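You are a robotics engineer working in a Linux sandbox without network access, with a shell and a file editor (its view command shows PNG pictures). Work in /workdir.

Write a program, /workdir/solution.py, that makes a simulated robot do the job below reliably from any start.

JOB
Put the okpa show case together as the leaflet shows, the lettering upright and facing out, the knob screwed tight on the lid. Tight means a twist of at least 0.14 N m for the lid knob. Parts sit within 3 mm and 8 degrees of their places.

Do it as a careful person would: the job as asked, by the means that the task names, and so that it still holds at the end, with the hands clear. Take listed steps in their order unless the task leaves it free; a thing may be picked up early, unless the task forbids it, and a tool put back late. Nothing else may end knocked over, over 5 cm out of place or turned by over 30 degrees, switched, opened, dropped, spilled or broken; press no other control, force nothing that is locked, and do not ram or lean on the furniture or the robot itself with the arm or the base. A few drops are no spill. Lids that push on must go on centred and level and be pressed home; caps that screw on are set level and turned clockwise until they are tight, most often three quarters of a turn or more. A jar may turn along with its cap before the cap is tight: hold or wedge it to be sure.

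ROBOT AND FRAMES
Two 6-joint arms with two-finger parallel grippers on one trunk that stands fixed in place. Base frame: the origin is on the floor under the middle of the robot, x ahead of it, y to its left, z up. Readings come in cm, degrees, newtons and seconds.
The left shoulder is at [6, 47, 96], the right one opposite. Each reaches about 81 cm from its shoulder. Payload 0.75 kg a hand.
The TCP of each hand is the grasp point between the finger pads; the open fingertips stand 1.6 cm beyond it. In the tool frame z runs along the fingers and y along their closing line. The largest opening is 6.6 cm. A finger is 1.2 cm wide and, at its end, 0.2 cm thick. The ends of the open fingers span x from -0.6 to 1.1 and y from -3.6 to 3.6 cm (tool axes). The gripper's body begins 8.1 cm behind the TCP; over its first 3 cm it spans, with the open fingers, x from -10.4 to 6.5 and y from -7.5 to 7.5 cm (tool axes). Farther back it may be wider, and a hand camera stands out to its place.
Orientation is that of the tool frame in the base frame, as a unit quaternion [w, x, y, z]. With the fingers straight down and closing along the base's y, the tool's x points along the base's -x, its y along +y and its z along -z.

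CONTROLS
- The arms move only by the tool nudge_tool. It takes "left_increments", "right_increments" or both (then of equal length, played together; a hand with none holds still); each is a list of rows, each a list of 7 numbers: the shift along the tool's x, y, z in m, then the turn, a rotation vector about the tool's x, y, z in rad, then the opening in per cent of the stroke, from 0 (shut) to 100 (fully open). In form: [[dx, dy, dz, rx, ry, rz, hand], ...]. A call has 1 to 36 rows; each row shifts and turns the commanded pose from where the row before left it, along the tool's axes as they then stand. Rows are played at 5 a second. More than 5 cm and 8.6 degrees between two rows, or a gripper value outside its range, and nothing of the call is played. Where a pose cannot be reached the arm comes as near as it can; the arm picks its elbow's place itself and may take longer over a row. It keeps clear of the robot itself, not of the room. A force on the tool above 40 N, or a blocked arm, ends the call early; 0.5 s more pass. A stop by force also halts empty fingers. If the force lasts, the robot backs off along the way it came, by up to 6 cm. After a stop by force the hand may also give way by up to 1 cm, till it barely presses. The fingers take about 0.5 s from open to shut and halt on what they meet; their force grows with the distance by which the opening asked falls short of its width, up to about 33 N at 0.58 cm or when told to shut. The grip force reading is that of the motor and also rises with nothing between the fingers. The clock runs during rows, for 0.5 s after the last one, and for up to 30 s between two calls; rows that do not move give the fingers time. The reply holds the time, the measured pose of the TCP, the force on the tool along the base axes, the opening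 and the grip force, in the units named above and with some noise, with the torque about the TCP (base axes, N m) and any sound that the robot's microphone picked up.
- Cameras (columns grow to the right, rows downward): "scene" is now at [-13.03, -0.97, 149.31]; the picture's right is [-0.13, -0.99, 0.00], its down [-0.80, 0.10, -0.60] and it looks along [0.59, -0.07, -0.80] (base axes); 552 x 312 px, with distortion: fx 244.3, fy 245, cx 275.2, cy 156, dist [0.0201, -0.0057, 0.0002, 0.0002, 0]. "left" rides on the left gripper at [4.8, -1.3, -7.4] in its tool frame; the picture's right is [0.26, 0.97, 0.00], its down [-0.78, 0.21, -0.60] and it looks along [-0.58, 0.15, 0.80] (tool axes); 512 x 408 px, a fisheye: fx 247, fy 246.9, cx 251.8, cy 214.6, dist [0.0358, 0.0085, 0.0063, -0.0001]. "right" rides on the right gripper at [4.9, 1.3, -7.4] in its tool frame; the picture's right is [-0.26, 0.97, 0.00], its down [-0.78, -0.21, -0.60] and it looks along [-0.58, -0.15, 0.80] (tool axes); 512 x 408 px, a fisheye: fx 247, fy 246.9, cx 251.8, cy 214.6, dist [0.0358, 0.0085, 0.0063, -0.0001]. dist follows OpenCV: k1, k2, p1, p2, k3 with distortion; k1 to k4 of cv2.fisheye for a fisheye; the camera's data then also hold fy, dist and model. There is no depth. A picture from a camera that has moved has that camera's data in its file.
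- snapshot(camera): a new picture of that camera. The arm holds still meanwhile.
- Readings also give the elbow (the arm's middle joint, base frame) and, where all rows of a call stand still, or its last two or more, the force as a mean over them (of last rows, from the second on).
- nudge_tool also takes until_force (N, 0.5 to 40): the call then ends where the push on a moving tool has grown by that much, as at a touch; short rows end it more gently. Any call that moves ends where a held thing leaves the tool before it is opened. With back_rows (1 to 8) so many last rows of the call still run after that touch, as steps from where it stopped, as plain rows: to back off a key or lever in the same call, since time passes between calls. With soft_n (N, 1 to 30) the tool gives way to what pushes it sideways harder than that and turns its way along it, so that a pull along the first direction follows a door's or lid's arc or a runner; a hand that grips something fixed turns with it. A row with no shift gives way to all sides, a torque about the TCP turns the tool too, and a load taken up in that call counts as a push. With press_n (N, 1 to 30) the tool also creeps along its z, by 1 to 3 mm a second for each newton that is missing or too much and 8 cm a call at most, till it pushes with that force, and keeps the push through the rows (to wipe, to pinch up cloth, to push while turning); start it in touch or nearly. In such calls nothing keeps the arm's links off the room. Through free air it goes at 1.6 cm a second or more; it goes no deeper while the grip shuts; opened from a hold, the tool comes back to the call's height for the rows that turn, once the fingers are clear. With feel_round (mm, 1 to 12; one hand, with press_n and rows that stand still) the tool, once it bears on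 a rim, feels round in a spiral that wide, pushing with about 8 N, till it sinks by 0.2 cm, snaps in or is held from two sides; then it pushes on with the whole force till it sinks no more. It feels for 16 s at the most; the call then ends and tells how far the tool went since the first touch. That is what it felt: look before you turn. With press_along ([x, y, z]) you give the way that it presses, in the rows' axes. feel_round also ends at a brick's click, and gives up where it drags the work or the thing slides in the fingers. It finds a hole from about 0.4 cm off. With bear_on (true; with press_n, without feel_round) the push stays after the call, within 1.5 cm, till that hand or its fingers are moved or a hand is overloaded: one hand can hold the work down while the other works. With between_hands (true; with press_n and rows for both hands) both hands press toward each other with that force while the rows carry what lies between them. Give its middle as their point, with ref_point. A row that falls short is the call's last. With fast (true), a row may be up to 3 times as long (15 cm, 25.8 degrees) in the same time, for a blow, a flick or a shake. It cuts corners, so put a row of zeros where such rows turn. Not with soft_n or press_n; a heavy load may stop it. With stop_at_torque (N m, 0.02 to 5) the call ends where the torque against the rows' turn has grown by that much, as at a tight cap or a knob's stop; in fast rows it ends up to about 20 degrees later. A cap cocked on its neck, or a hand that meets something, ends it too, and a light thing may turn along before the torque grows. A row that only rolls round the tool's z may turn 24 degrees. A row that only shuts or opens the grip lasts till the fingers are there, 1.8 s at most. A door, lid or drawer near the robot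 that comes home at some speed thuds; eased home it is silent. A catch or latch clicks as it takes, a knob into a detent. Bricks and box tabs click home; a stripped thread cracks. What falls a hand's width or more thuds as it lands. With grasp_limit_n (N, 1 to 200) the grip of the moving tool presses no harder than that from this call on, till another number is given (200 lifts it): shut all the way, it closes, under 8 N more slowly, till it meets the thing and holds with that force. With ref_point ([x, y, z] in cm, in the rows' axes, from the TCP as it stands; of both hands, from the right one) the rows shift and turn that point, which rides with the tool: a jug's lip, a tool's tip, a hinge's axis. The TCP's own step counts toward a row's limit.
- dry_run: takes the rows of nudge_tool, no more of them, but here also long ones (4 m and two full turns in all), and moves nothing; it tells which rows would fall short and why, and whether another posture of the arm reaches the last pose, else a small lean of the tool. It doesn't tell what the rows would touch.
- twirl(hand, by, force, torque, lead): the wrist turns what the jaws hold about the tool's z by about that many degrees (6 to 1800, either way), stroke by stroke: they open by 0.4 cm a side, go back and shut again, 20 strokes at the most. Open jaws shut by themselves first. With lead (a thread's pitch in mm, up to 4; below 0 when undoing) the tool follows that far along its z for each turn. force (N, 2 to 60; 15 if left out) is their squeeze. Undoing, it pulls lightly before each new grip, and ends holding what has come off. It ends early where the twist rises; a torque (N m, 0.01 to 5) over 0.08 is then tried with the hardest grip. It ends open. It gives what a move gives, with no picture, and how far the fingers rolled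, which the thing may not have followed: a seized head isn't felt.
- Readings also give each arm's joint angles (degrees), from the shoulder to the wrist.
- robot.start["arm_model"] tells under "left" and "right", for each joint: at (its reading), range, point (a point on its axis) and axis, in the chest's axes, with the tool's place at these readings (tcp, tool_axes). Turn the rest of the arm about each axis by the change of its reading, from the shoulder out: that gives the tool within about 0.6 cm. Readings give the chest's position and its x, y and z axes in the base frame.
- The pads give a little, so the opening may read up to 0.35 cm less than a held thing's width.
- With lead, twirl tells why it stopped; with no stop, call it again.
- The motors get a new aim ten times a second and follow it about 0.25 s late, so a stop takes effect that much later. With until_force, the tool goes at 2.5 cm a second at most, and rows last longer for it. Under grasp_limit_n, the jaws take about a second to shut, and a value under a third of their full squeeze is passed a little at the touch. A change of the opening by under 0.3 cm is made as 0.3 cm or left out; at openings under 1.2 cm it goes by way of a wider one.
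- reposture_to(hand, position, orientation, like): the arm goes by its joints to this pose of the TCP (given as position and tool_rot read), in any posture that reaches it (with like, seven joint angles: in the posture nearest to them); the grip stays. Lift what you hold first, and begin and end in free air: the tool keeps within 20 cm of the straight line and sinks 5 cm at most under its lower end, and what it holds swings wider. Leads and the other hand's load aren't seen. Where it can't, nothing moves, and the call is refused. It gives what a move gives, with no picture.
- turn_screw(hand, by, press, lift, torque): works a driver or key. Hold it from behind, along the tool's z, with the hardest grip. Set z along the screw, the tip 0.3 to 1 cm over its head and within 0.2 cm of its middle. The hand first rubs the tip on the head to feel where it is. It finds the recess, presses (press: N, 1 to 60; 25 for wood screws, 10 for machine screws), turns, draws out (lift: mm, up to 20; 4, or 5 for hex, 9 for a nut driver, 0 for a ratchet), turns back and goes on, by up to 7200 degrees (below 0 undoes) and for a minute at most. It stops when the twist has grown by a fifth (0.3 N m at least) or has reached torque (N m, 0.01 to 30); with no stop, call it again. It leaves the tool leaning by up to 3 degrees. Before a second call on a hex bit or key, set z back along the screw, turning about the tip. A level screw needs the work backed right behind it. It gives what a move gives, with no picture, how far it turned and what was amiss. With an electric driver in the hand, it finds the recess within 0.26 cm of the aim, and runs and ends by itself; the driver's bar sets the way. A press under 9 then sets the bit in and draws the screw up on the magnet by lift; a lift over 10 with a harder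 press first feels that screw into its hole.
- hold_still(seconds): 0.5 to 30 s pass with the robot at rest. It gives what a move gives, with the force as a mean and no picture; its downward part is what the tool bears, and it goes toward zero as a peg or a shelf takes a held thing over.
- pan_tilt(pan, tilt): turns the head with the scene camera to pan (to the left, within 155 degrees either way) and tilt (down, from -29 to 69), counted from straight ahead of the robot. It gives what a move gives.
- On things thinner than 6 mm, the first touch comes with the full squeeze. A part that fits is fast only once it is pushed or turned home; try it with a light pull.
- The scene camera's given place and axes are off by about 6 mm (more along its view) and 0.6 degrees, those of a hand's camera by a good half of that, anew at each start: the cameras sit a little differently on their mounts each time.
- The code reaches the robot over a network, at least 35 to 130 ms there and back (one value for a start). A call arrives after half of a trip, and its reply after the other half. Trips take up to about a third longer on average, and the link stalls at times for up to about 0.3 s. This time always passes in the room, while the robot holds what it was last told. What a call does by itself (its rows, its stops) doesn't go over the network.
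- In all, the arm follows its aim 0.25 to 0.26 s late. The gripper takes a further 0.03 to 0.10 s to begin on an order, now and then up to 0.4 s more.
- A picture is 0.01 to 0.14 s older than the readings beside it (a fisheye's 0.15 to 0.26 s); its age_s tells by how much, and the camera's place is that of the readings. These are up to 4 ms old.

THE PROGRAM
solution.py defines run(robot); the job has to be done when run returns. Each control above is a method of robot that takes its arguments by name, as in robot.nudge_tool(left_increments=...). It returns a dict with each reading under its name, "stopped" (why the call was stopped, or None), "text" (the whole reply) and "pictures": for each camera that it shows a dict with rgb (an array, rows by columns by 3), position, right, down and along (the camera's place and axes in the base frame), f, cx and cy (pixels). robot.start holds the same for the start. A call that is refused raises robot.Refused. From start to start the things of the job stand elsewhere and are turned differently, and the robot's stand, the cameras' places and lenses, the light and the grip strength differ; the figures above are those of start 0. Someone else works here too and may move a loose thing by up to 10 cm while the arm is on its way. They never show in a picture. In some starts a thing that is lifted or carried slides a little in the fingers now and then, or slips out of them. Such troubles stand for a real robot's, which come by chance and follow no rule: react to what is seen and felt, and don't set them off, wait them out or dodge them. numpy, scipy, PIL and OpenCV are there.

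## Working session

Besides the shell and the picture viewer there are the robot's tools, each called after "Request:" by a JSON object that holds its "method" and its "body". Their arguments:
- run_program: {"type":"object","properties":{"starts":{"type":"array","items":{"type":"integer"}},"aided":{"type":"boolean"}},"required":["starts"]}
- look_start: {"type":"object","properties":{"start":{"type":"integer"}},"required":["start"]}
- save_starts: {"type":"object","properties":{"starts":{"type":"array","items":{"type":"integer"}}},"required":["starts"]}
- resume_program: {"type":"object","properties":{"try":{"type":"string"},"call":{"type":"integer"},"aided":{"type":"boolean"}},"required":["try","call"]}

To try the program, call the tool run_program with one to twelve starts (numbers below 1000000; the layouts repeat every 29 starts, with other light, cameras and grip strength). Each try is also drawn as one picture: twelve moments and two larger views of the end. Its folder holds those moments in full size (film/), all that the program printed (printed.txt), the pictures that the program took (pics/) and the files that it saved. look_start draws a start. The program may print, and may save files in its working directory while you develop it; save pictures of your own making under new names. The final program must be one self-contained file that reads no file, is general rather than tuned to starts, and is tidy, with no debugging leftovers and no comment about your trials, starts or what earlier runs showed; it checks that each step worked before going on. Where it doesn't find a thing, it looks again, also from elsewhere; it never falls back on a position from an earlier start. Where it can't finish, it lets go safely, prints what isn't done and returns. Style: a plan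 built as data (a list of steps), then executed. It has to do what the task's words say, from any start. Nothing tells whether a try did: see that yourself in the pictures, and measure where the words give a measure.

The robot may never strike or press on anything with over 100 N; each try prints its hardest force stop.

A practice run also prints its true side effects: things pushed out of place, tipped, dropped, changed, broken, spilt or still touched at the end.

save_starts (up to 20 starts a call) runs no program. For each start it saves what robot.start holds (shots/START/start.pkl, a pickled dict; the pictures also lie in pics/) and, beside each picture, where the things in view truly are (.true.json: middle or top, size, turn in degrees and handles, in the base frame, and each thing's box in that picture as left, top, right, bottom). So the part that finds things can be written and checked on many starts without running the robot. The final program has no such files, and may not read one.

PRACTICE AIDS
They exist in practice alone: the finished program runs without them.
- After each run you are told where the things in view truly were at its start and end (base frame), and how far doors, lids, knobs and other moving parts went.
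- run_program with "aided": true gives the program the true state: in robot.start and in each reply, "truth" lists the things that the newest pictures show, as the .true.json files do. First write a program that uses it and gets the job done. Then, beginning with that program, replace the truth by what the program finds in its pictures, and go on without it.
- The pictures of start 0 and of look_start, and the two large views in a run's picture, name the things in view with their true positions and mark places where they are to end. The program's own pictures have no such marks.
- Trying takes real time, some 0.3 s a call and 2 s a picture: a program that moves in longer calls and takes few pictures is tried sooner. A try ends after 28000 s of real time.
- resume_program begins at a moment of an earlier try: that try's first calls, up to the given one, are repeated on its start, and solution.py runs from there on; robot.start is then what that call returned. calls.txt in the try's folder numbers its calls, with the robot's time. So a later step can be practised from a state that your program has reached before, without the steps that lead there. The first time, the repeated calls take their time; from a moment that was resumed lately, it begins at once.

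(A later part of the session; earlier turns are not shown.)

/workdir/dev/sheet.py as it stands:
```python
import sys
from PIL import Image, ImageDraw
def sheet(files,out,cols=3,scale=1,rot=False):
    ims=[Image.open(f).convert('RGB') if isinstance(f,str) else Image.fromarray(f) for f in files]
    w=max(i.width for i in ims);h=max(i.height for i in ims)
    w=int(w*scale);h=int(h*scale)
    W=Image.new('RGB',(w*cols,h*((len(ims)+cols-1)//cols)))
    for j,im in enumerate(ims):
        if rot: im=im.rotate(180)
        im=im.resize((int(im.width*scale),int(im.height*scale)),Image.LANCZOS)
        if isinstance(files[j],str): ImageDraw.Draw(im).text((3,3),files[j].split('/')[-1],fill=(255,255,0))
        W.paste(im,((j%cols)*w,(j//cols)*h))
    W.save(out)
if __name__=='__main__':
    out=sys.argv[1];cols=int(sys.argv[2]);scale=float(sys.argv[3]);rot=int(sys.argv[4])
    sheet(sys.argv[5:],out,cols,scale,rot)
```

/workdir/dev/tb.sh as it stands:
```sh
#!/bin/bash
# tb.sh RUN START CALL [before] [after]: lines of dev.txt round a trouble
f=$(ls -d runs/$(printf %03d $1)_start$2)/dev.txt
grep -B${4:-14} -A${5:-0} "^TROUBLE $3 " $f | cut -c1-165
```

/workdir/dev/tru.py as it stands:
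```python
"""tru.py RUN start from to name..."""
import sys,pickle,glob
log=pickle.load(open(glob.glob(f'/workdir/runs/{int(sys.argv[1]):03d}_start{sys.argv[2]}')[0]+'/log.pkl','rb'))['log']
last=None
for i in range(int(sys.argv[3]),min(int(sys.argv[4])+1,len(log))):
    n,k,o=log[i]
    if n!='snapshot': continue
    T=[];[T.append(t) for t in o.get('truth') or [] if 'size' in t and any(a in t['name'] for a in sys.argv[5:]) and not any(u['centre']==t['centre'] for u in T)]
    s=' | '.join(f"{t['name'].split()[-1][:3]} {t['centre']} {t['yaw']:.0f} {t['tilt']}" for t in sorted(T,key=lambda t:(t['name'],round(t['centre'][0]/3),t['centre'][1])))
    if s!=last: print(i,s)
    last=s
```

View /workdir/pics/a.png

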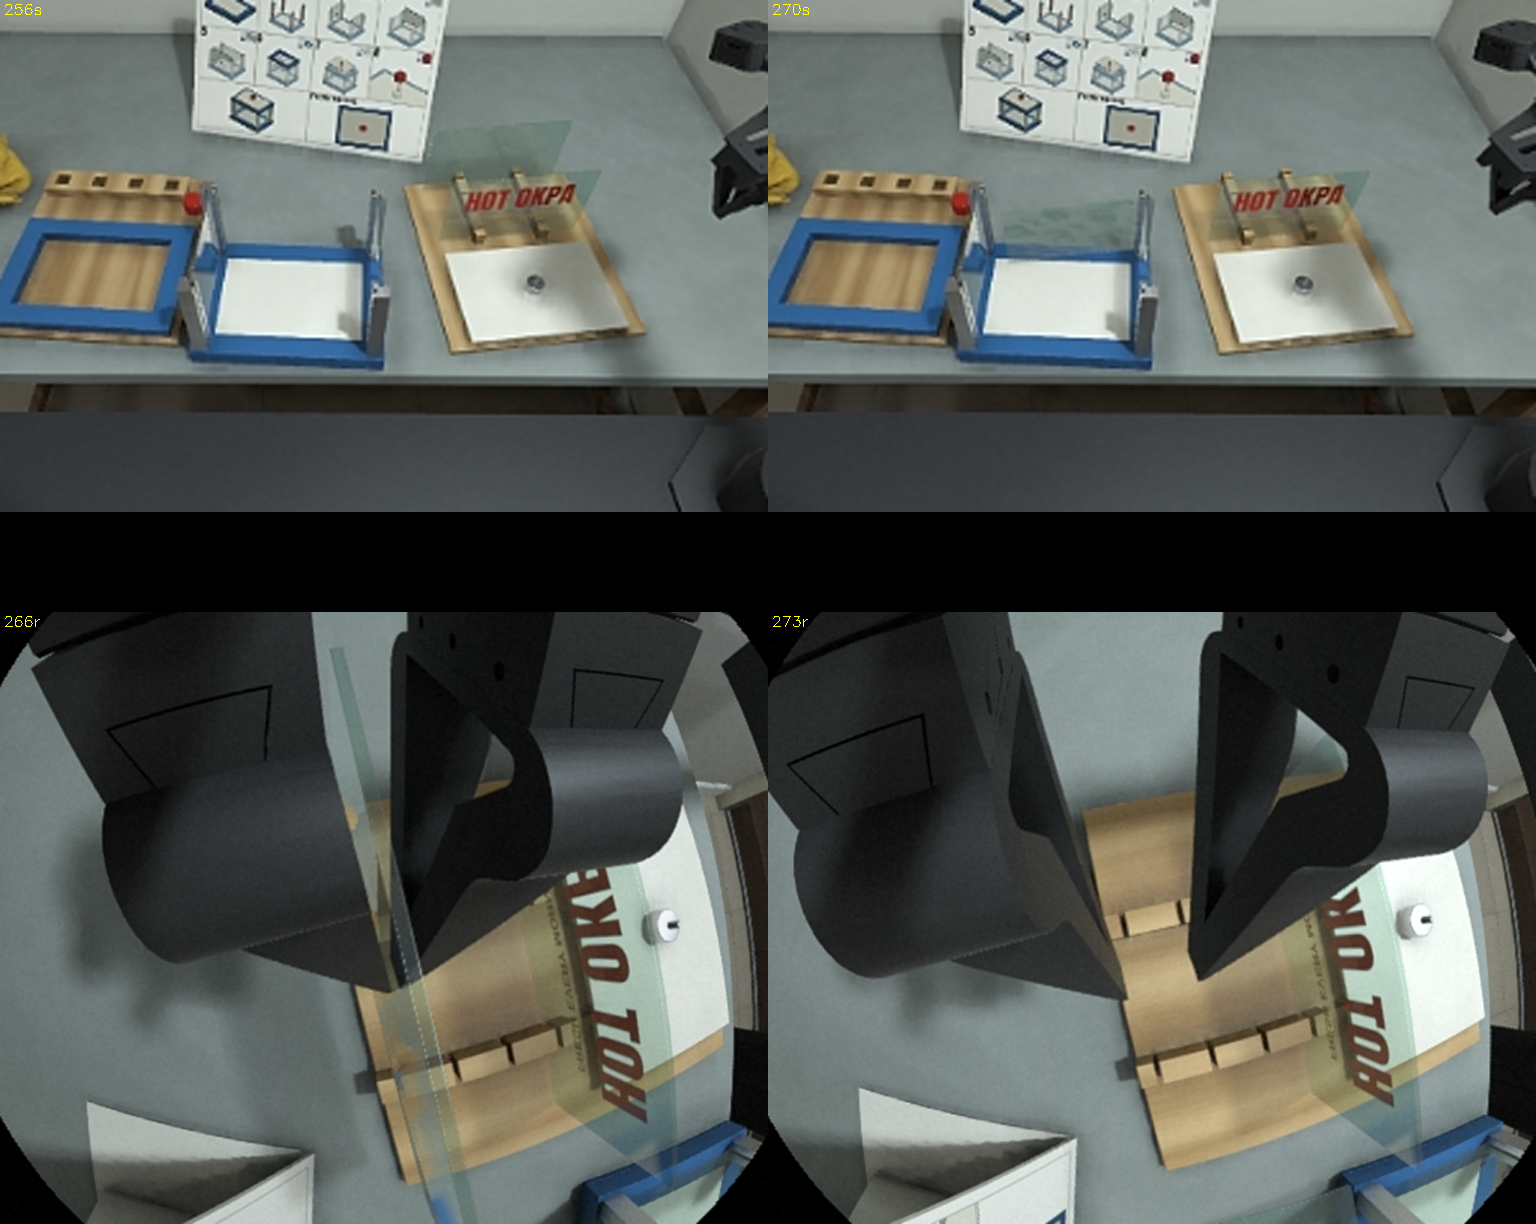

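```bash
cd /workdir && export OMP_NUM_THREADS=1; dev/tb.sh 17 4 377 34 0 | cut -c1-200; python3 dev/tru.py 17 4 330 500 "lettered" "plinth"
```

```text
  down 7.5 [-0.05  0.1   7.74  0.11  0.13  0.09] [1.  0.1 0.2]
  down 5 [-0.06  0.11  5.15  0.02  0.08 -0.  ] [ 1.   1.5 -0.1]
  down 2.5 [-0.04  0.11  2.52  0.01  0.11 -0.12] [-1.1 -0.5  0.1]
  down 0.30000000000000004 [-0.13  0.22  0.48  0.13  0.23 -0.16] [0.9 0.5 0.2]
   wide 335 l lid same 0.65 [-0.33  0.18  0.26 -0.    0.26 -0.12]
  left True [ 0.   -0.01 -0.11  0.17  0.1  -0.07] [0.12 0.12 0.14 1.12 0.68 1.31]
DONE 336 slide in the plain long pane cpu 93
  truth [{'name': 'long plain pane', 'centre': [46.8, 7.5, 82.9], 'yaw': -88.0, 'tilt': 0, 'foot_top_z': [76.6, 89.2]}] [ 46.24   7.63  76.6    0.01  -0.06 -88.16]
lettered pane cost 0.6 seat [0. 8.] | r tilt 20^ at [1.5 0.  9.6] c0.0 c0.0 d0
  at grasp [-0.15  0.08 -0.06 -0.29 -0.07 -0.02] [0.21 0.13 0.1  0.51 0.15 0.49]
  in hand moved [ 0.01  0.01  0.09  0.13 -0.13  0.08] [0.19 0.03 0.13 0.62 1.23 0.46] 0.22
   see 351 r lettered pane 0.64 9 False
  in hand moved [ 0.09  0.   -0.07  0.16  2.41  0.18] [0.05 0.03 0.06 0.35 0.2  0.38] 0.22
   see 354 r lettered pane 0.64 9 False
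  in hand moved [ 0.01 -0.    0.03 -0.01  0.14 -0.14] [0.04 0.03 0.06 0.29 0.21 0.32] 0.22
   line [-0.02 -0.1  14.16 -0.33  0.03  0.02]
   line [-0.05 -0.02 13.95 -0.15  0.05 -0.06]
  felt [-0.11 -0.07 12.88 -0.22  0.28  0.08] -0.57 [ 3.3  5.5 -0.4]
   wide 361 l plinth same 0.79 [-0.14  0.01  0.11 -0.24  0.26 -0.15]
  in hand moved [-0.03 -0.   -0.1   0.07 -0.05  0.04] [0.09 0.02 0.12 0.54 0.35 0.49] 0.22
  dip [-0.16  0.   12.8  -0.12  0.34  0.09] 0.16 -0.64 [ 3.3  5.5 -0.4]
  felt [-0.12 -0.04 11.51 -0.08  0.32  0.31] -1.93 [-1.8 -2.  -1.2]
  in hand moved [-0.04 -0.    0.1   0.2  -0.31  0.29] [0.12 0.03 0.15 0.65 0.38 0.48] 0.22
  dip [-0.17  0.08 11.68  0.33  0.69  0.53] 0.18 -1.69 [-1.8 -2.  -1.2]
  down 10 [ 0.08  0.16 10.14  0.22  0.06 -0.32] [0.5 0.2 1.1]
  down 7.5 [ 0.03  0.12  7.54  0.27  0.02 -0.13] [1.2 1.  0.5]
  down 5 [-0.03  0.02  5.14  0.2   0.2   0.15] [0.6 0.6 0.8]
  down 2.5 [0.02 0.04 2.61 0.22 0.19 0.  ] [1.6 1.3 0.3]
  down -0.7 [-0.23  0.16  0.09  0.34  0.74 -0.24] [-0.2 -1.2  6.6]
   see 372 l lettered pane 0.23 15 False
   wide 375 l lettered pane same 0.91 [ 0.44 -1.51  0.12 -0.94 -0.23 -0.3 ]
   wide 377 r lettered pane same 0.80 [-0.85 -1.13  0.35 -0.67  0.45  0.2 ]
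  left True [-0.26 -1.18  0.24 -1.01 -0.06  0.05] [0.33 0.29 0.15 1.02 0.41 0.72]
slide in the lettered pane, lettering outward: the lettered pane does not sit right
TROUBLE 377 ['fit', 'carry_out', 'confirm']
335 pan [51.9, -26.2, 81.2] -86 0 | pli [38.8, 7.2, 75.3] -88 0
348 pan [51.8, -26.2, 86.9] -85 0 | pli [38.8, 7.2, 75.3] -88 0
351 pan [31.0, 6.7, 99.7] -88 2 | pli [38.8, 7.2, 75.3] -88 0
352 pan [31.0, 6.7, 99.8] -88 2 | pli [38.8, 7.2, 75.3] -88 0
354 pan [30.7, 6.9, 97.5] -89 0 | pli [38.8, 7.2, 75.3] -88 0
357 pan [30.7, 6.9, 97.1] -88 0 | pli [38.8, 7.2, 75.3] -88 0
359 pan [30.7, 7.0, 96.8] -88 0 | pli [38.8, 7.2, 75.3] -88 0
361 pan [30.7, 7.0, 95.8] -88 1 | pli [38.8, 7.2, 75.3] -88 0
363 pan [30.6, 7.0, 94.4] -88 0 | pli [38.8, 7.2, 75.3] -88 0
372 pan [30.7, 7.0, 82.9] -88 0 | pli [38.8, 7.2, 75.3] -88 0
386 pan [30.6, 7.0, 82.9] -88 1 | pli [38.8, 7.2, 75.3] -88 0
390 pan [29.9, 7.2, 99.0] -87 0 | pli [38.3, 7.2, 75.3] -88 0
393 pan [30.3, 6.9, 99.8] -88 0 | pli [38.3, 7.2, 75.3] -88 0
396 pan [30.4, 6.9, 97.3] -88 1 | pli [38.3, 7.2, 75.3] -88 0
399 pan [30.1, 6.9, 97.1] -89 1 | pli [38.3, 7.2, 75.3] -88 0
401 pan [30.2, 7.0, 96.7] -88 0 | pli [38.3, 7.2, 75.3] -88 0
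403 pan [30.4, 7.0, 96.7] -88 1 | pli [38.3, 7.2, 75.3] -88 0
405 pan [30.3, 7.0, 95.5] -88 1 | pli [38.3, 7.2, 75.3] -88 0
407 pan [30.4, 6.9, 94.6] -88 1 | pli [38.3, 7.2, 75.3] -88 0
416 pan [30.3, 6.9, 82.9] -89 0 | pli [38.3, 7.2, 75.3] -88 0
430 pan [30.4, 6.8, 82.9] -89 1 | pli [38.3, 7.2, 75.3] -88 0
435 pan [30.3, 6.8, 82.9] -88 0 | pli [38.3, 7.2, 75.3] -88 0
445 pan [29.5, 7.1, 99.0] -89 1 | pli [37.9, 7.2, 75.3] -89 0
448 pan [30.1, 7.9, 99.4] -89 1 | pli [37.9, 7.2, 75.3] -89 0
451 pan [30.0, 7.1, 97.2] -89 1 | pli [37.9, 7.2, 75.3] -89 0
456 pan [29.5, 7.1, 99.7] -89 1 | pli [37.9, 7.2, 75.3] -89 0
459 pan [29.8, 7.0, 97.2] -89 0 | pli [37.9, 7.2, 75.3] -89 0
462 pan [29.8, 6.9, 97.1] -89 1 | pli [37.9, 7.2, 75.3] -89 0
464 pan [29.8, 7.0, 96.8] -89 1 | pli [37.9, 7.2, 75.3] -89 0
466 pan [29.9, 6.9, 95.5] -89 1 | pli [37.9, 7.2, 75.3] -89 0
468 pan [30.0, 6.8, 94.6] -88 1 | pli [37.9, 7.2, 75.3] -89 0
477 pan [30.0, 6.9, 82.9] -89 0 | pli [37.9, 7.2, 75.3] -89 0
491 pan [30.1, 6.9, 82.9] -89 1 | pli [37.9, 7.2, 75.3] -89 0
497 pan [29.9, 6.9, 82.9] -89 0 | pli [37.9, 7.2, 75.3] -89 0
```

```bash
cd /workdir && export OMP_NUM_THREADS=1; grep -n "TROUBLE\|DONE" runs/017_start27/dev.txt | cut -c1-140; grep -n "TROUBLE\|DONE" runs/017_start7/dev.txt | cut -c1-140
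```

```text
8:DONE 13 find the parts cpu 6
12:TROUBLE 29 ['draw_plinth']
16:DONE 46 draw the plinth within reach cpu 14
36:DONE 79 stand post 1 in the plinth cpu 25
55:DONE 112 stand post 2 in the plinth cpu 43
66:TROUBLE 134 ['fit', 'carry_out', 'insert', 'enter', 'as_planned']
73:TROUBLE 142 ['fit', 'carry_out', 'insert', 'enter', 'as_planned']
92:DONE 169 stand post 3 in the plinth cpu 74
114:DONE 204 stand post 4 in the plinth cpu 84
147:DONE 255 slide in short pane 1 cpu 100
171:DONE 292 slide in short pane 2 cpu 113
204:DONE 352 slide in the plain long pane cpu 135
237:TROUBLE 393 ['fit', 'carry_out', 'confirm']
268:TROUBLE 437 ['fit', 'carry_out', 'confirm']
316:DONE 491 slide in the lettered pane, lettering outward cpu 175
371:TROUBLE 572 ['fit', 'carry_out', 'insert', 'enter', 'as_planned']
428:TROUBLE 639 ['fit', 'carry_out', 'insert', 'enter', 'as_planned']
476:TROUBLE 703 ['fit', 'carry_out', 'insert', 'enter', 'as_planned']
546:TROUBLE 785 ['fit', 'carry_out', 'insert']
594:TROUBLE 840 ['fit', 'carry_out', 'insert', 'enter', 'as_planned']
643:TROUBLE 895 ['fit', 'carry_out', 'insert', 'enter', 'as_planned']
737:TROUBLE 978 ['fit', 'carry_out', 'insert', 'enter', 'as_planned']
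810:TROUBLE 1052 ['fit', 'carry_out', 'insert']
874:TROUBLE 1140 ['fit', 'carry_out', 'insert']
8:DONE 13 find the parts cpu 6
11:TROUBLE 25 ['draw_plinth']
16:TROUBLE 41 ['draw_plinth']
21:TROUBLE 57 ['draw_plinth']
30:DONE 77 draw the plinth within reach cpu 20
54:DONE 127 stand post 1 in the plinth cpu 38
71:DONE 160 stand post 2 in the plinth cpu 55
95:DONE 200 stand post 3 in the plinth cpu 63
117:DONE 233 stand post 4 in the plinth cpu 73
123:TROUBLE 244 ['fit', 'carry_out', 'fetch', 'glide', 'follow']
142:DONE 283 slide in short pane 1 cpu 84
166:DONE 325 slide in short pane 2 cpu 100
180:TROUBLE 356 ['fit', 'carry_out', 'insert', 'enter', 'as_planned']
206:DONE 395 slide in the plain long pane cpu 122
305:TROUBLE 498 ['fit', 'carry_out', 'insert', 'enter', 'as_planned']
314:TROUBLE 505 ['fit', 'carry_out', 'bring', 'miss']
451:TROUBLE 640 ['fit', 'carry_out', 'insert']
538:TROUBLE 707 ['fit', 'carry_out', 'insert', 'enter', 'as_planned']
574:DONE 736 slide in the lettered pane, lettering outward cpu 207
641:TROUBLE 788 ['fit', 'carry_out', 'insert', 'enter', 'as_planned']
656:TROUBLE 797 ['fit', 'carry_out', 'insert', 'enter', 'as_planned']
691:TROUBLE 822 ['fit', 'carry_out', 'insert', 'enter', 'as_planned']
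749:TROUBLE 876 ['fit', 'carry_out', 'insert', 'enter', 'as_planned']
758:TROUBLE 885 ['fit', 'carry_out', 'insert', 'enter', 'as_planned']
790:TROUBLE 930 ['fit', 'carry_out', 'insert', 'enter', 'as_planned']
818:TROUBLE 958 ['fit', 'carry_out', 'confirm']
858:TROUBLE 1004 ['fit', 'carry_out', 'insert', 'enter', 'as_planned']
893:TROUBLE 1028 ['fit', 'carry_out', 'insert', 'enter', 'as_planned']
```

```bash
cd /workdir && export OMP_NUM_THREADS=1; python3 dev/lv.py runs/017_start4 2 1.5 -o 372 373 375 377
```

```text
(no output)
```

View /workdir/pics/a.png

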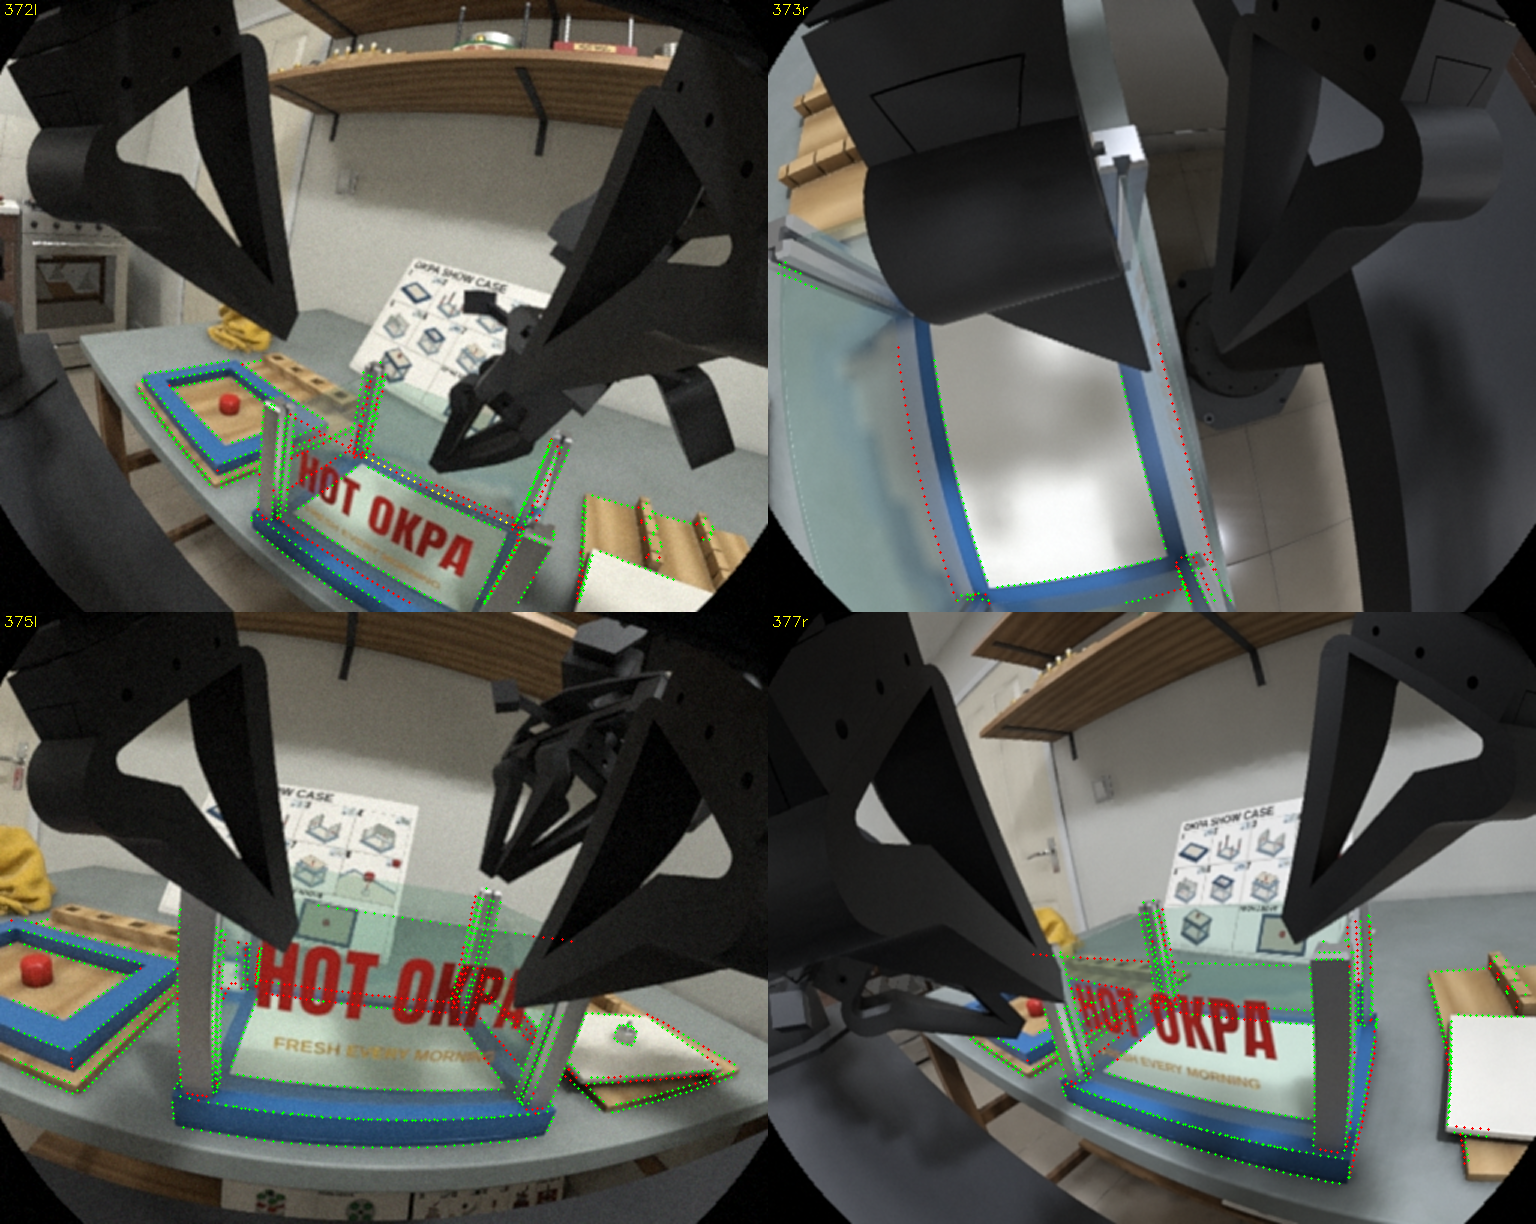

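```bash
cd /workdir && export OMP_NUM_THREADS=1; sed -n 205,316p runs/017_start27/dev.txt | cut -c1-150 | grep -v "see \|wide "; python3 dev/tru.py 17 27 350 500 "lettered" "plinth"
```

```text
  truth [{'name': 'long plain pane', 'centre': [41.3, 13.0, 82.9], 'yaw': -1.0, 'tilt': 0, 'foot_top_z': [76.6, 89.2]}] [41.46 13.78 76.62 -0.02 -0.03
lettered pane cost 0.7 seat [ 0. -8.] | r tilt 20^ at [-1.5  0.   9.6] c0.0 c0.0 d0
  at grasp [-0.05 -0.04 -0.02  0.19  0.12  0.12] [0.21 0.12 0.1  0.51 0.15 0.48]
  in hand moved [ 0.02 -0.   -0.   -0.    0.01  0.  ] [0.19 0.03 0.18 0.7  1.66 0.58] 0.23
  in hand moved [-0.01 -0.01  0.11  0.28 -0.09  0.07] [0.08 0.04 0.08 0.47 0.26 0.39] 0.23
  in hand moved [ 0.1  -0.01 -0.1   0.16 -0.08  0.2 ] [0.08 0.03 0.1  0.38 0.3  0.36] 0.23
   line [-0.    0.08 14.27  0.12 -0.2  -0.01]
   line [-0.1  -0.01 14.21  0.01 -0.04  0.04]
  felt [-0.02  0.08 12.23  0.13 -0.06  0.04] -1.26 [2.7 5.6 0.2]
  in hand moved [ 0.02 -0.   -0.18 -0.31  0.14  0.06] [0.12 0.04 0.12 0.46 0.33 0.46] 0.23
  dip [-0.05  0.07 12.    0.38  0.13  0.25] 0.12 -1.48 [2.7 5.6 0.2]
  felt [ 0.09  0.01 11.86  0.54 -0.13 -0.11] -1.62 [ 0.6  2.3 -0.2]
  in hand moved [ 0.06 -0.   -0.05  0.05 -0.2   0.18] [0.15 0.04 0.15 0.51 0.37 0.5 ] 0.23
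  dip [ 0.06 -0.07 11.76  0.35 -0.27  0.07] 0.09 -1.69 [ 0.6  2.3 -0.2]
  down 10 [ 0.11 -0.01 10.    0.04 -0.15  0.08] [ 0.2  0.  -0.4]
  down 7.5 [ 0.14  0.01  7.48  0.18 -0.28 -0.24] [0.2 0.3 1. ]
  down 5 [-0.   -0.05  4.75 -0.45  0.1  -0.04] [-1.2 -2.  -1.7]
  down 2.5 [-0.08  0.09  2.4  -0.17  0.31  0.17] [-1.4 -0.7  1.6]
  down -0.7 [ 0.35  0.42  0.6   0.37 -1.03  0.49] [-3.7 -3.2 11.3]
  left True [ 0.01  0.03  0.51 -0.59  2.13  1.93] [0.12 0.11 0.11 0.83 0.57 0.93]
slide in the lettered pane, lettering outward: the lettered pane does not sit right
TROUBLE 393 ['fit', 'carry_out', 'confirm']
lettered pane cost 0.9 seat [ 0. -8.] | r tilt 20^ at [-3.   0.   9.6] c0.0 c0.0 d0
  at grasp [ 0.03  0.03  0.01 -0.09 -0.01 -0.23] [0.21 0.18 0.14 0.78 0.57 1.01]
  in hand moved [-0.03 -0.   -0.02  0.   -0.    0.  ] [0.23 0.03 0.2  0.7  1.74 0.58] 0.23
  in hand moved [ 0.1  -0.01  0.21  0.76  0.14  0.  ] [0.07 0.03 0.05 0.37 0.22 0.38] 0.23
  in hand moved [-0.08 -0.01 -0.06  0.11  0.21 -0.12] [0.07 0.03 0.06 0.34 0.24 0.35] 0.23
   line [ 0.05  0.01 14.23  0.01 -0.01  0.27]
   line [ 0.04 -0.08 13.99  0.03 -0.42 -0.28]
   line [ 0.08  0.04 13.94  0.28 -0.02  0.27]
  felt [ 0.01 -0.09 12.42 -0.34  0.22  0.23] -1.04 [0.7 0.7 0.1]
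  in hand moved [-0.04 -0.   -0.04 -0.22  0.36  0.  ] [0.12 0.04 0.11 0.46 0.37 0.45] 0.23
  dip [ 0.09 -0.14 12.39 -0.16  0.57  0.1 ] 0.16 -1.00 [0.7 0.7 0.1]
  felt [ 0.12 -0.05 11.84  0.05  0.48  0.11] -1.57 [0.  0.9 1. ]
  in hand moved [ 0.02 -0.   -0.11 -0.1  -0.15 -0.08] [0.15 0.04 0.15 0.5  0.42 0.5 ] 0.23
  dip [ 0.04 -0.11 11.71  0.15  0.36  0.43] 0.19 -1.72 [0.  0.9 1. ]
  down 10 [ 0.04 -0.03  9.95 -0.07  0.21  0.06] [ 0.  -0.4  0.4]
  down 7.5 [-0.05  0.01  7.51 -0.03  0.27 -0.  ] [ 0.1 -0.5  0.6]
  down 5 [-0.14  0.04  4.8  -0.33  0.17 -0.21] [-1.4 -1.6  0.5]
  down 2.5 [-0.28  0.08  2.42 -0.46  0.42 -0.25] [-2.8 -0.7  2.3]
  down -0.7 [ 0.03  0.47  0.59  0.12 -0.56  0.22] [-5.9 -3.3 15.9]
  left True [-0.   -0.51  0.3  -0.32  1.14  2.45] [0.32 0.22 0.06 0.61 0.46 0.75]
slide in the lettered pane, lettering outward: the lettered pane does not sit right
TROUBLE 437 ['fit', 'carry_out', 'confirm']
lettered pane cost 0.9 seat [ 0. -8.] | r tilt 20^ at [0.  0.  9.6] c0.1 c0.3 d0
  at grasp [ 0.11  0.09  0.01 -0.11 -0.03  0.03] [0.39 0.33 0.18 0.68 0.49 0.89]
  in hand moved [-0.01 -0.    0.27 -0.   -0.27 -0.01] [0.34 0.03 0.22 0.7  1.73 0.58] 0.23
  in hand moved [ 0.33 -0.01 -0.04  0.85  1.36  0.16] [0.08 0.04 0.09 0.5  0.26 0.39] 0.23
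  in hand moved [-0.01 -0.   -0.1   0.08 -0.03  0.11] [0.07 0.04 0.06 0.4  0.21 0.32] 0.23
   line [ 0.18 -0.09 14.17 -0.46 -0.16 -0.2 ]
   line [ 0.1  -0.07 13.96 -0.25 -0.18 -0.18]
  felt [ 0.09  0.12 13.22  0.75 -0.34 -0.34] -0.21 [2.9 4.3 2.4]
  in hand moved [-0.05 -0.01  0.07  0.    0.53 -0.1 ] [0.09 0.03 0.09 0.4  0.4  0.33] 0.23
   line [-0.1   0.24 14.03  0.14  0.18 -1.11]
   line [-0.08  0.05 14.    0.08  0.01 -0.05]
  felt [-0.    0.1  13.06  0.45  0.04 -0.14] -0.43 [ 2.5  4.7 -0.2]
  in hand moved [-0.11 -0.01 -0.09 -0.02 -0.29 -0.27] [0.11 0.04 0.11 0.49 0.29 0.41] 0.23
  dip [ 0.2   0.07 13.01  0.54 -0.3  -0.39] 0.20 -0.44 [ 2.5  4.7 -0.2]
  felt [ 0.21  0.19 11.92  0.77 -0.39 -0.33] -1.51 [1.3 2.4 0.4]
  in hand moved [ 0.04 -0.    0.04 -0.38  0.4  -0.06] [0.15 0.04 0.15 0.51 0.41 0.5 ] 0.23
  dip [ 0.1   0.22 11.94  1.14  0.02 -0.27] 0.27 -1.56 [1.3 2.4 0.4]
  down 10 [-0.03  0.24 10.02  0.24 -0.16  0.14] [-0.8  0.   0.4]
  down 7.5 [-0.16  0.2   7.39  0.28  0.12 -0.14] [-2.  -0.4 -0.2]
  down 5 [-0.32  0.26  4.94  0.18  0.39 -0.31] [-2.5  0.8  1.4]
  down 2.5 [-0.44  0.36  2.49 -0.06  0.29  0.22] [-2.7 -1.3  1.7]
  down -0.7 [ 0.05  0.67  0.42  0.64 -0.53  0.56] [-3.9 -1.4 10.4]
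  left True [ 0.   -0.51 -0.17 -0.26 -0.01  0.32] [0.32 0.23 0.2  1.16 1.03 1.17]
DONE 491 slide in the lettered pane, lettering outward cpu 175
351 pan [50.5, -32.5, 81.2] -83 0 | pli [41.0, 5.1, 75.3] -1 0
364 pan [50.6, -32.5, 87.0] -83 0 | pli [41.0, 5.1, 75.3] -1 0
367 pan [40.5, -3.2, 99.4] -1 1 | pli [41.0, 5.1, 75.3] -1 0
370 pan [40.7, -2.9, 97.5] -1 1 | pli [41.0, 5.1, 75.3] -1 0
373 pan [40.7, -2.7, 97.2] -1 1 | pli [41.0, 5.1, 75.3] -1 0
375 pan [40.7, -2.7, 96.7] -1 1 | pli [41.0, 5.1, 75.3] -1 0
377 pan [40.7, -2.7, 95.0] -1 1 | pli [41.0, 5.1, 75.3] -1 0
379 pan [40.8, -2.8, 94.8] -1 1 | pli [41.0, 5.1, 75.3] -1 0
388 pan [40.8, -2.5, 83.7] 0 2 | pli [41.0, 5.2, 75.3] -1 0
406 pan [40.7, -2.9, 100.4] 1 2 | pli [40.9, 5.0, 75.3] -2 0
409 pan [40.6, -3.3, 100.0] -3 0 | pli [40.9, 5.0, 75.3] -2 0
412 pan [40.5, -2.9, 97.5] -2 1 | pli [40.9, 5.0, 75.3] -2 0
415 pan [40.6, -3.0, 97.2] -1 1 | pli [40.9, 5.0, 75.3] -2 0
417 pan [40.7, -3.1, 97.0] -2 1 | pli [40.9, 5.0, 75.3] -2 0
419 pan [40.7, -3.0, 96.9] -1 1 | pli [40.9, 5.0, 75.3] -2 0
421 pan [40.7, -3.0, 95.4] -2 1 | pli [40.9, 5.0, 75.3] -2 0
423 pan [40.7, -3.0, 94.8] -2 1 | pli [40.9, 5.0, 75.3] -2 0
432 pan [40.5, -2.6, 83.6] -1 2 | pli [40.9, 5.0, 75.3] -2 0
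446 pan [40.6, -2.2, 83.4] -1 5 | pli [40.9, 5.0, 75.3] -2 0
453 pan [40.4, -3.7, 99.8] 1 3 | pli [40.5, 4.3, 75.3] -2 0
456 pan [40.6, -4.2, 99.7] -2 2 | pli [40.5, 4.3, 75.3] -2 0
459 pan [41.0, -3.8, 97.4] -2 1 | pli [40.5, 4.3, 75.3] -2 0
462 pan [40.4, -3.7, 97.3] -3 1 | pli [40.5, 4.3, 75.3] -2 0
464 pan [40.3, -3.7, 97.0] -2 1 | pli [40.5, 4.3, 75.3] -2 0
468 pan [40.2, -3.6, 97.6] -2 2 | pli [40.5, 4.3, 75.3] -2 0
471 pan [40.5, -3.6, 97.1] -2 1 | pli [40.5, 4.3, 75.3] -2 0
473 pan [40.5, -3.7, 97.1] -1 1 | pli [40.5, 4.3, 75.3] -2 0
475 pan [40.5, -3.7, 96.2] -1 1 | pli [40.5, 4.3, 75.3] -2 0
477 pan [40.5, -3.6, 95.0] -1 2 | pli [40.5, 4.3, 75.3] -2 0
486 pan [40.3, -3.3, 83.7] 0 3 | pli [40.5, 4.3, 75.3] -2 0
```

```bash
cd /workdir && export OMP_NUM_THREADS=1; python3 dev/lv.py runs/017_start27 2 1.5 379 388 391 393
```

```text
(no output)
```

View /workdir/pics/a.png

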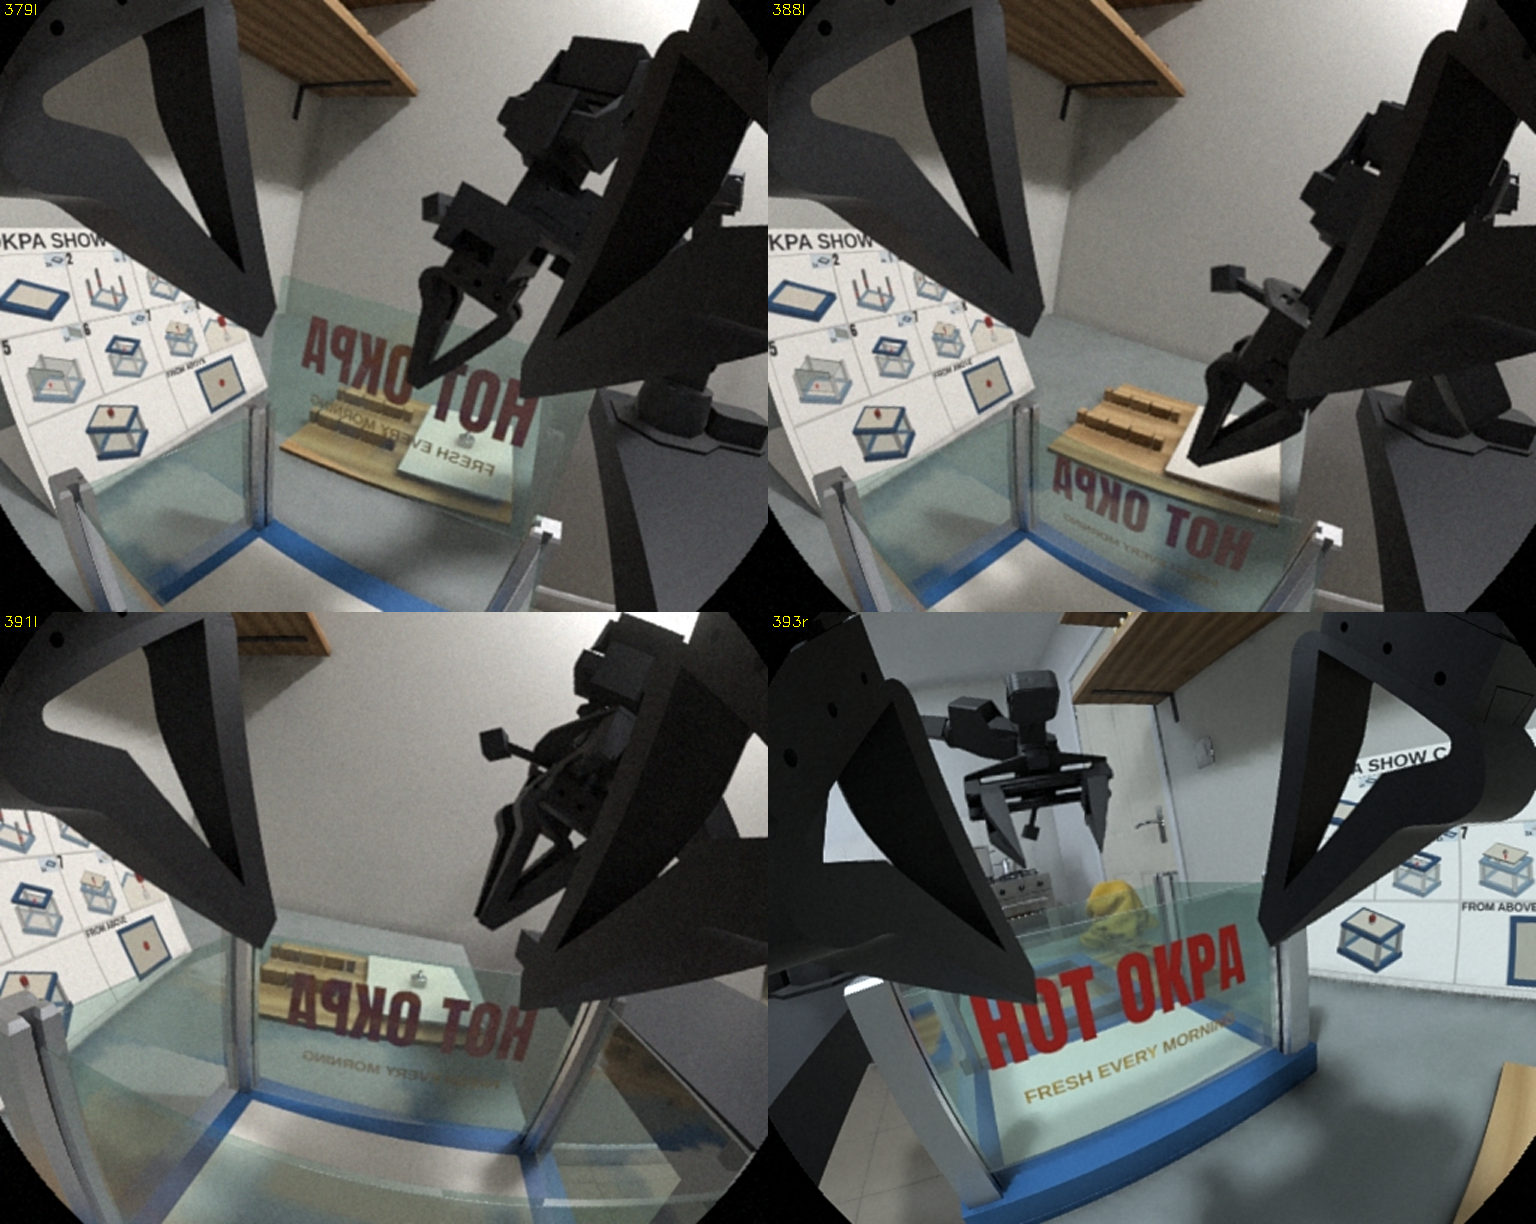

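```bash
cd /workdir && export OMP_NUM_THREADS=1; python3 dev/tru.py 17 27 349 450 "post" | cut -c1-260; sed -n 56,114p runs/017_start27/dev.txt | cut -c1-170 | grep -v "see \|wide "; python3 dev/lv.py runs/017_start27 3 1 379:300,300,420,408 388:300,300,420,408 391:300,230,440,380 393:30,220,190,408  393:290,170,400,330 391:120,190,220,340
```

```text
351 pos [29.3, -2.6, 82.3] -1 0 | pos [29.7, 13.4, 82.3] -92 0 | pos [52.3, -3.2, 82.3] 89 0 | pos [52.7, 12.8, 82.3] 179 0 | boa [46.9, 30.5, 75.3] -89 0
377 pos [29.3, -2.6, 82.4] -1 0 | pos [29.7, 13.4, 82.3] -92 0 | pos [52.5, -3.2, 82.4] 89 1 | pos [52.8, 12.8, 82.4] 179 1 | boa [46.9, 30.5, 75.3] -89 0
379 pos [29.3, -2.5, 82.4] -1 0 | pos [29.7, 13.4, 82.3] -92 0 | pos [52.5, -3.2, 82.4] 89 2 | pos [52.8, 12.8, 82.4] 179 1 | boa [46.9, 30.5, 75.3] -89 0
388 pos [28.9, -2.4, 82.4] -2 4 | pos [29.4, 13.5, 82.4] -91 3 | pos [52.7, -3.2, 82.4] 88 3 | pos [53.0, 12.8, 82.4] 179 2 | boa [46.9, 30.5, 75.3] -89 0
406 pos [29.1, -2.6, 82.3] -2 0 | pos [29.7, 13.4, 82.3] -92 0 | pos [52.3, -3.4, 82.4] 88 2 | pos [52.9, 12.6, 82.4] 178 2 | boa [46.9, 30.5, 75.3] -89 0
423 pos [29.1, -2.6, 82.4] -2 0 | pos [29.7, 13.4, 82.3] -92 0 | pos [52.3, -3.4, 82.4] 88 2 | pos [52.9, 12.6, 82.4] 178 2 | boa [46.9, 30.5, 75.3] -89 0
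432 pos [28.7, -2.4, 82.4] -2 4 | pos [29.3, 13.5, 82.4] -92 3 | pos [52.5, -3.4, 82.4] 88 3 | pos [52.9, 12.6, 82.4] 178 3 | boa [46.9, 30.5, 75.3] -89 0
446 pos [28.7, -2.2, 82.4] -2 5 | pos [29.3, 13.7, 82.4] -92 4 | pos [52.5, -3.4, 82.4] 88 3 | pos [52.9, 12.6, 82.4] 178 2 | boa [46.9, 30.5, 75.3] -89 0
  truth [{'name': 'corner post', 'centre': [52.7, 12.8, 82.3], 'yaw': 179.0, 'tilt': 0, 'foot_top_z': [74.6, 90.1]}] [ 53.    13.59  74.61   0.05   0.01 179.37]
post          cost 0.0 seat [-11.5  -8. ] | l tilt 0 at [ 0.   0.  10.5] c0.0 c0.0 d0
  at grasp [ 0.05  0.06  0.16 -0.09  0.08  0.14] [0.29 0.09 0.1  0.18 0.25 0.69]
  in hand moved [-0.08  0.01  0.31  1.28  0.22  0.17] [0.06 0.02 0.08 0.1  0.1  0.28] 1.91
  in hand moved [ 0.01  0.   -0.01 -0.18 -0.01 -0.13] [0.05 0.02 0.08 0.08 0.1  0.28] 1.91
  in hand moved [-0.02 -0.04 -1.37 -0.95 -0.47  0.13] [0.22 0.02 0.23 0.5  0.57 0.39] 1.91
stand post 3 in the plinth: the post has shifted in the fingers
TROUBLE 134 ['fit', 'carry_out', 'insert', 'enter', 'as_planned']
post          cost 0.0 seat [-11.5  -8. ] | l tilt 0 at [ 0.   0.  11.5] c0.0 c0.0 d0
  in hand moved [ 0.05  0.01  1.36  0.86  0.44 -0.15] [0.05 0.02 0.08 0.09 0.1  0.29] 1.91
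  in hand moved [-0.01  0.   -0.29 -0.11 -0.03  0.08] [0.22 0.02 0.22 0.5  0.59 0.39] 1.91
stand post 3 in the plinth: the post has shifted in the fingers
TROUBLE 142 ['fit', 'carry_out', 'insert', 'enter', 'as_planned']
post          cost 0.0 seat [-11.5  -8. ] | l tilt 1 at [-0.   0.  10.4] c0.0 c0.0 d0
  in hand moved [-0.   -0.01  0.3  -0.01  0.04 -0.02] [0.05 0.02 0.08 0.08 0.09 0.28] 1.91
  in hand moved [-0.01  0.    0.   -0.06 -0.03  0.03] [0.05 0.02 0.08 0.08 0.09 0.27] 1.91
   line [ 0.05 -0.07  2.78 -0.39 -0.07  0.11]
   line [ 0.19  0.14  2.44  0.19 -0.16 -0.03]
   line [ 0.18  0.16  2.4   0.18 -0.12  0.07]
   line [-0.05 -0.16  2.43 -0.35  0.18  0.14]
   line [-0.06 -0.03  2.37 -0.1   0.17  0.05]
  felt [-0.03 -0.02  0.96 -0.12  0.05  0.04] -1.03 [ 0.7 -0.5 -0.2]
  in hand moved [-0.   -0.    0.    0.08 -0.29 -0.01] [0.13 0.02 0.24 0.73 0.34 0.47] 1.91
  dip [-0.08  0.01  0.96 -0.02  0.35  0.03] 0.08 -1.04 [ 0.7 -0.5 -0.2]
  felt [-0.07 -0.    0.08 -0.03  0.34  0.02] -1.91 [-0.6 -0.1  0.7]
  in hand moved [ 0.01 -0.    0.    0.09  0.09 -0.08] [0.17 0.03 0.33 1.   0.42 0.59] 1.91
  dip [-0.03  0.03  0.08  0.08  0.24 -0.08] 0.04 -1.92 [-0.6 -0.1  0.7]
  down -0.7 [ 0.01 -0.06  0.01 -0.04  0.12 -0.08] [-0.5  3.9 13.2]
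  left True [ 0.01 -0.04  0.04 -0.08  0.01 -0.4 ] [0.03 0.03 0.02 0.13 0.15 0.44]
DONE 169 stand post 3 in the plinth cpu 74
  truth [{'name': 'corner post', 'centre': [29.3, -2.6, 82.3], 'yaw': -2.0, 'tilt': 0, 'foot_top_z': [74.6, 90.1]}] [29.77 -2.18 74.63 -0.07  0.01 -0.63]
post          cost 0.1 seat [-11.5   8. ] | l tilt 10 at [ 0.   0.  10.5] c0.0 c0.0 d0
  at grasp [ 0.03 -0.11 -0.09  0.14  0.01  0.09] [0.1  0.15 0.11 0.15 0.21 0.53]
  in hand moved [ 0.04  0.01  0.02  0.72  0.18 -0.12] [0.05 0.02 0.08 0.11 0.1  0.33] 1.92
  in hand moved [-0.13 -0.   -0.13  0.11 -0.11  0.38] [0.2  0.02 0.28 0.51 0.54 0.47] 1.92
  in hand moved [-0.   -0.   -0.02  0.04  0.49  0.25] [0.2  0.02 0.29 0.5  0.53 0.46] 1.92
   line [ 0.06 -0.29  2.7  -0.35  0.27 -0.59]
   line [ 0.13 -0.04  2.6   0.09 -0.1  -0.35]
   line [0.03 0.05 2.37 0.24 0.   0.08]
  felt [-0.02  0.05  1.14  0.19  0.16  0.21] -0.85 [-0.5 -0.3  0.6]
  in hand moved [-0.06 -0.    0.02  0.4   0.12  0.42] [0.11 0.02 0.23 0.73 0.33 0.51] 1.92
  dip [-0.14  0.24  1.16  0.52 -0.01  1.02] 0.26 -0.83 [-0.5 -0.3  0.6]
  felt [-0.16  0.23  0.19  0.47  0.    1.14] -1.81 [-0.4 -0.2  1.7]
  in hand moved [ 0.07 -0.   -0.03  0.58 -0.27  0.66] [0.14 0.03 0.32 1.   0.36 0.61] 1.92
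  dip [-0.17  0.48  0.21  0.95  0.16  2.32] 0.51 -1.78 [-0.4 -0.2  1.7]
  down -0.7 [ 0.23  0.36  0.02  0.65 -0.83  0.14] [-1.6  4.2 13.7]
  left True [-0.12  0.04  0.03  0.13  0.02  2.79] [0.03 0.03 0.02 0.13 0.15 0.61]
DONE 204 stand post 4 in the plinth cpu 84
```

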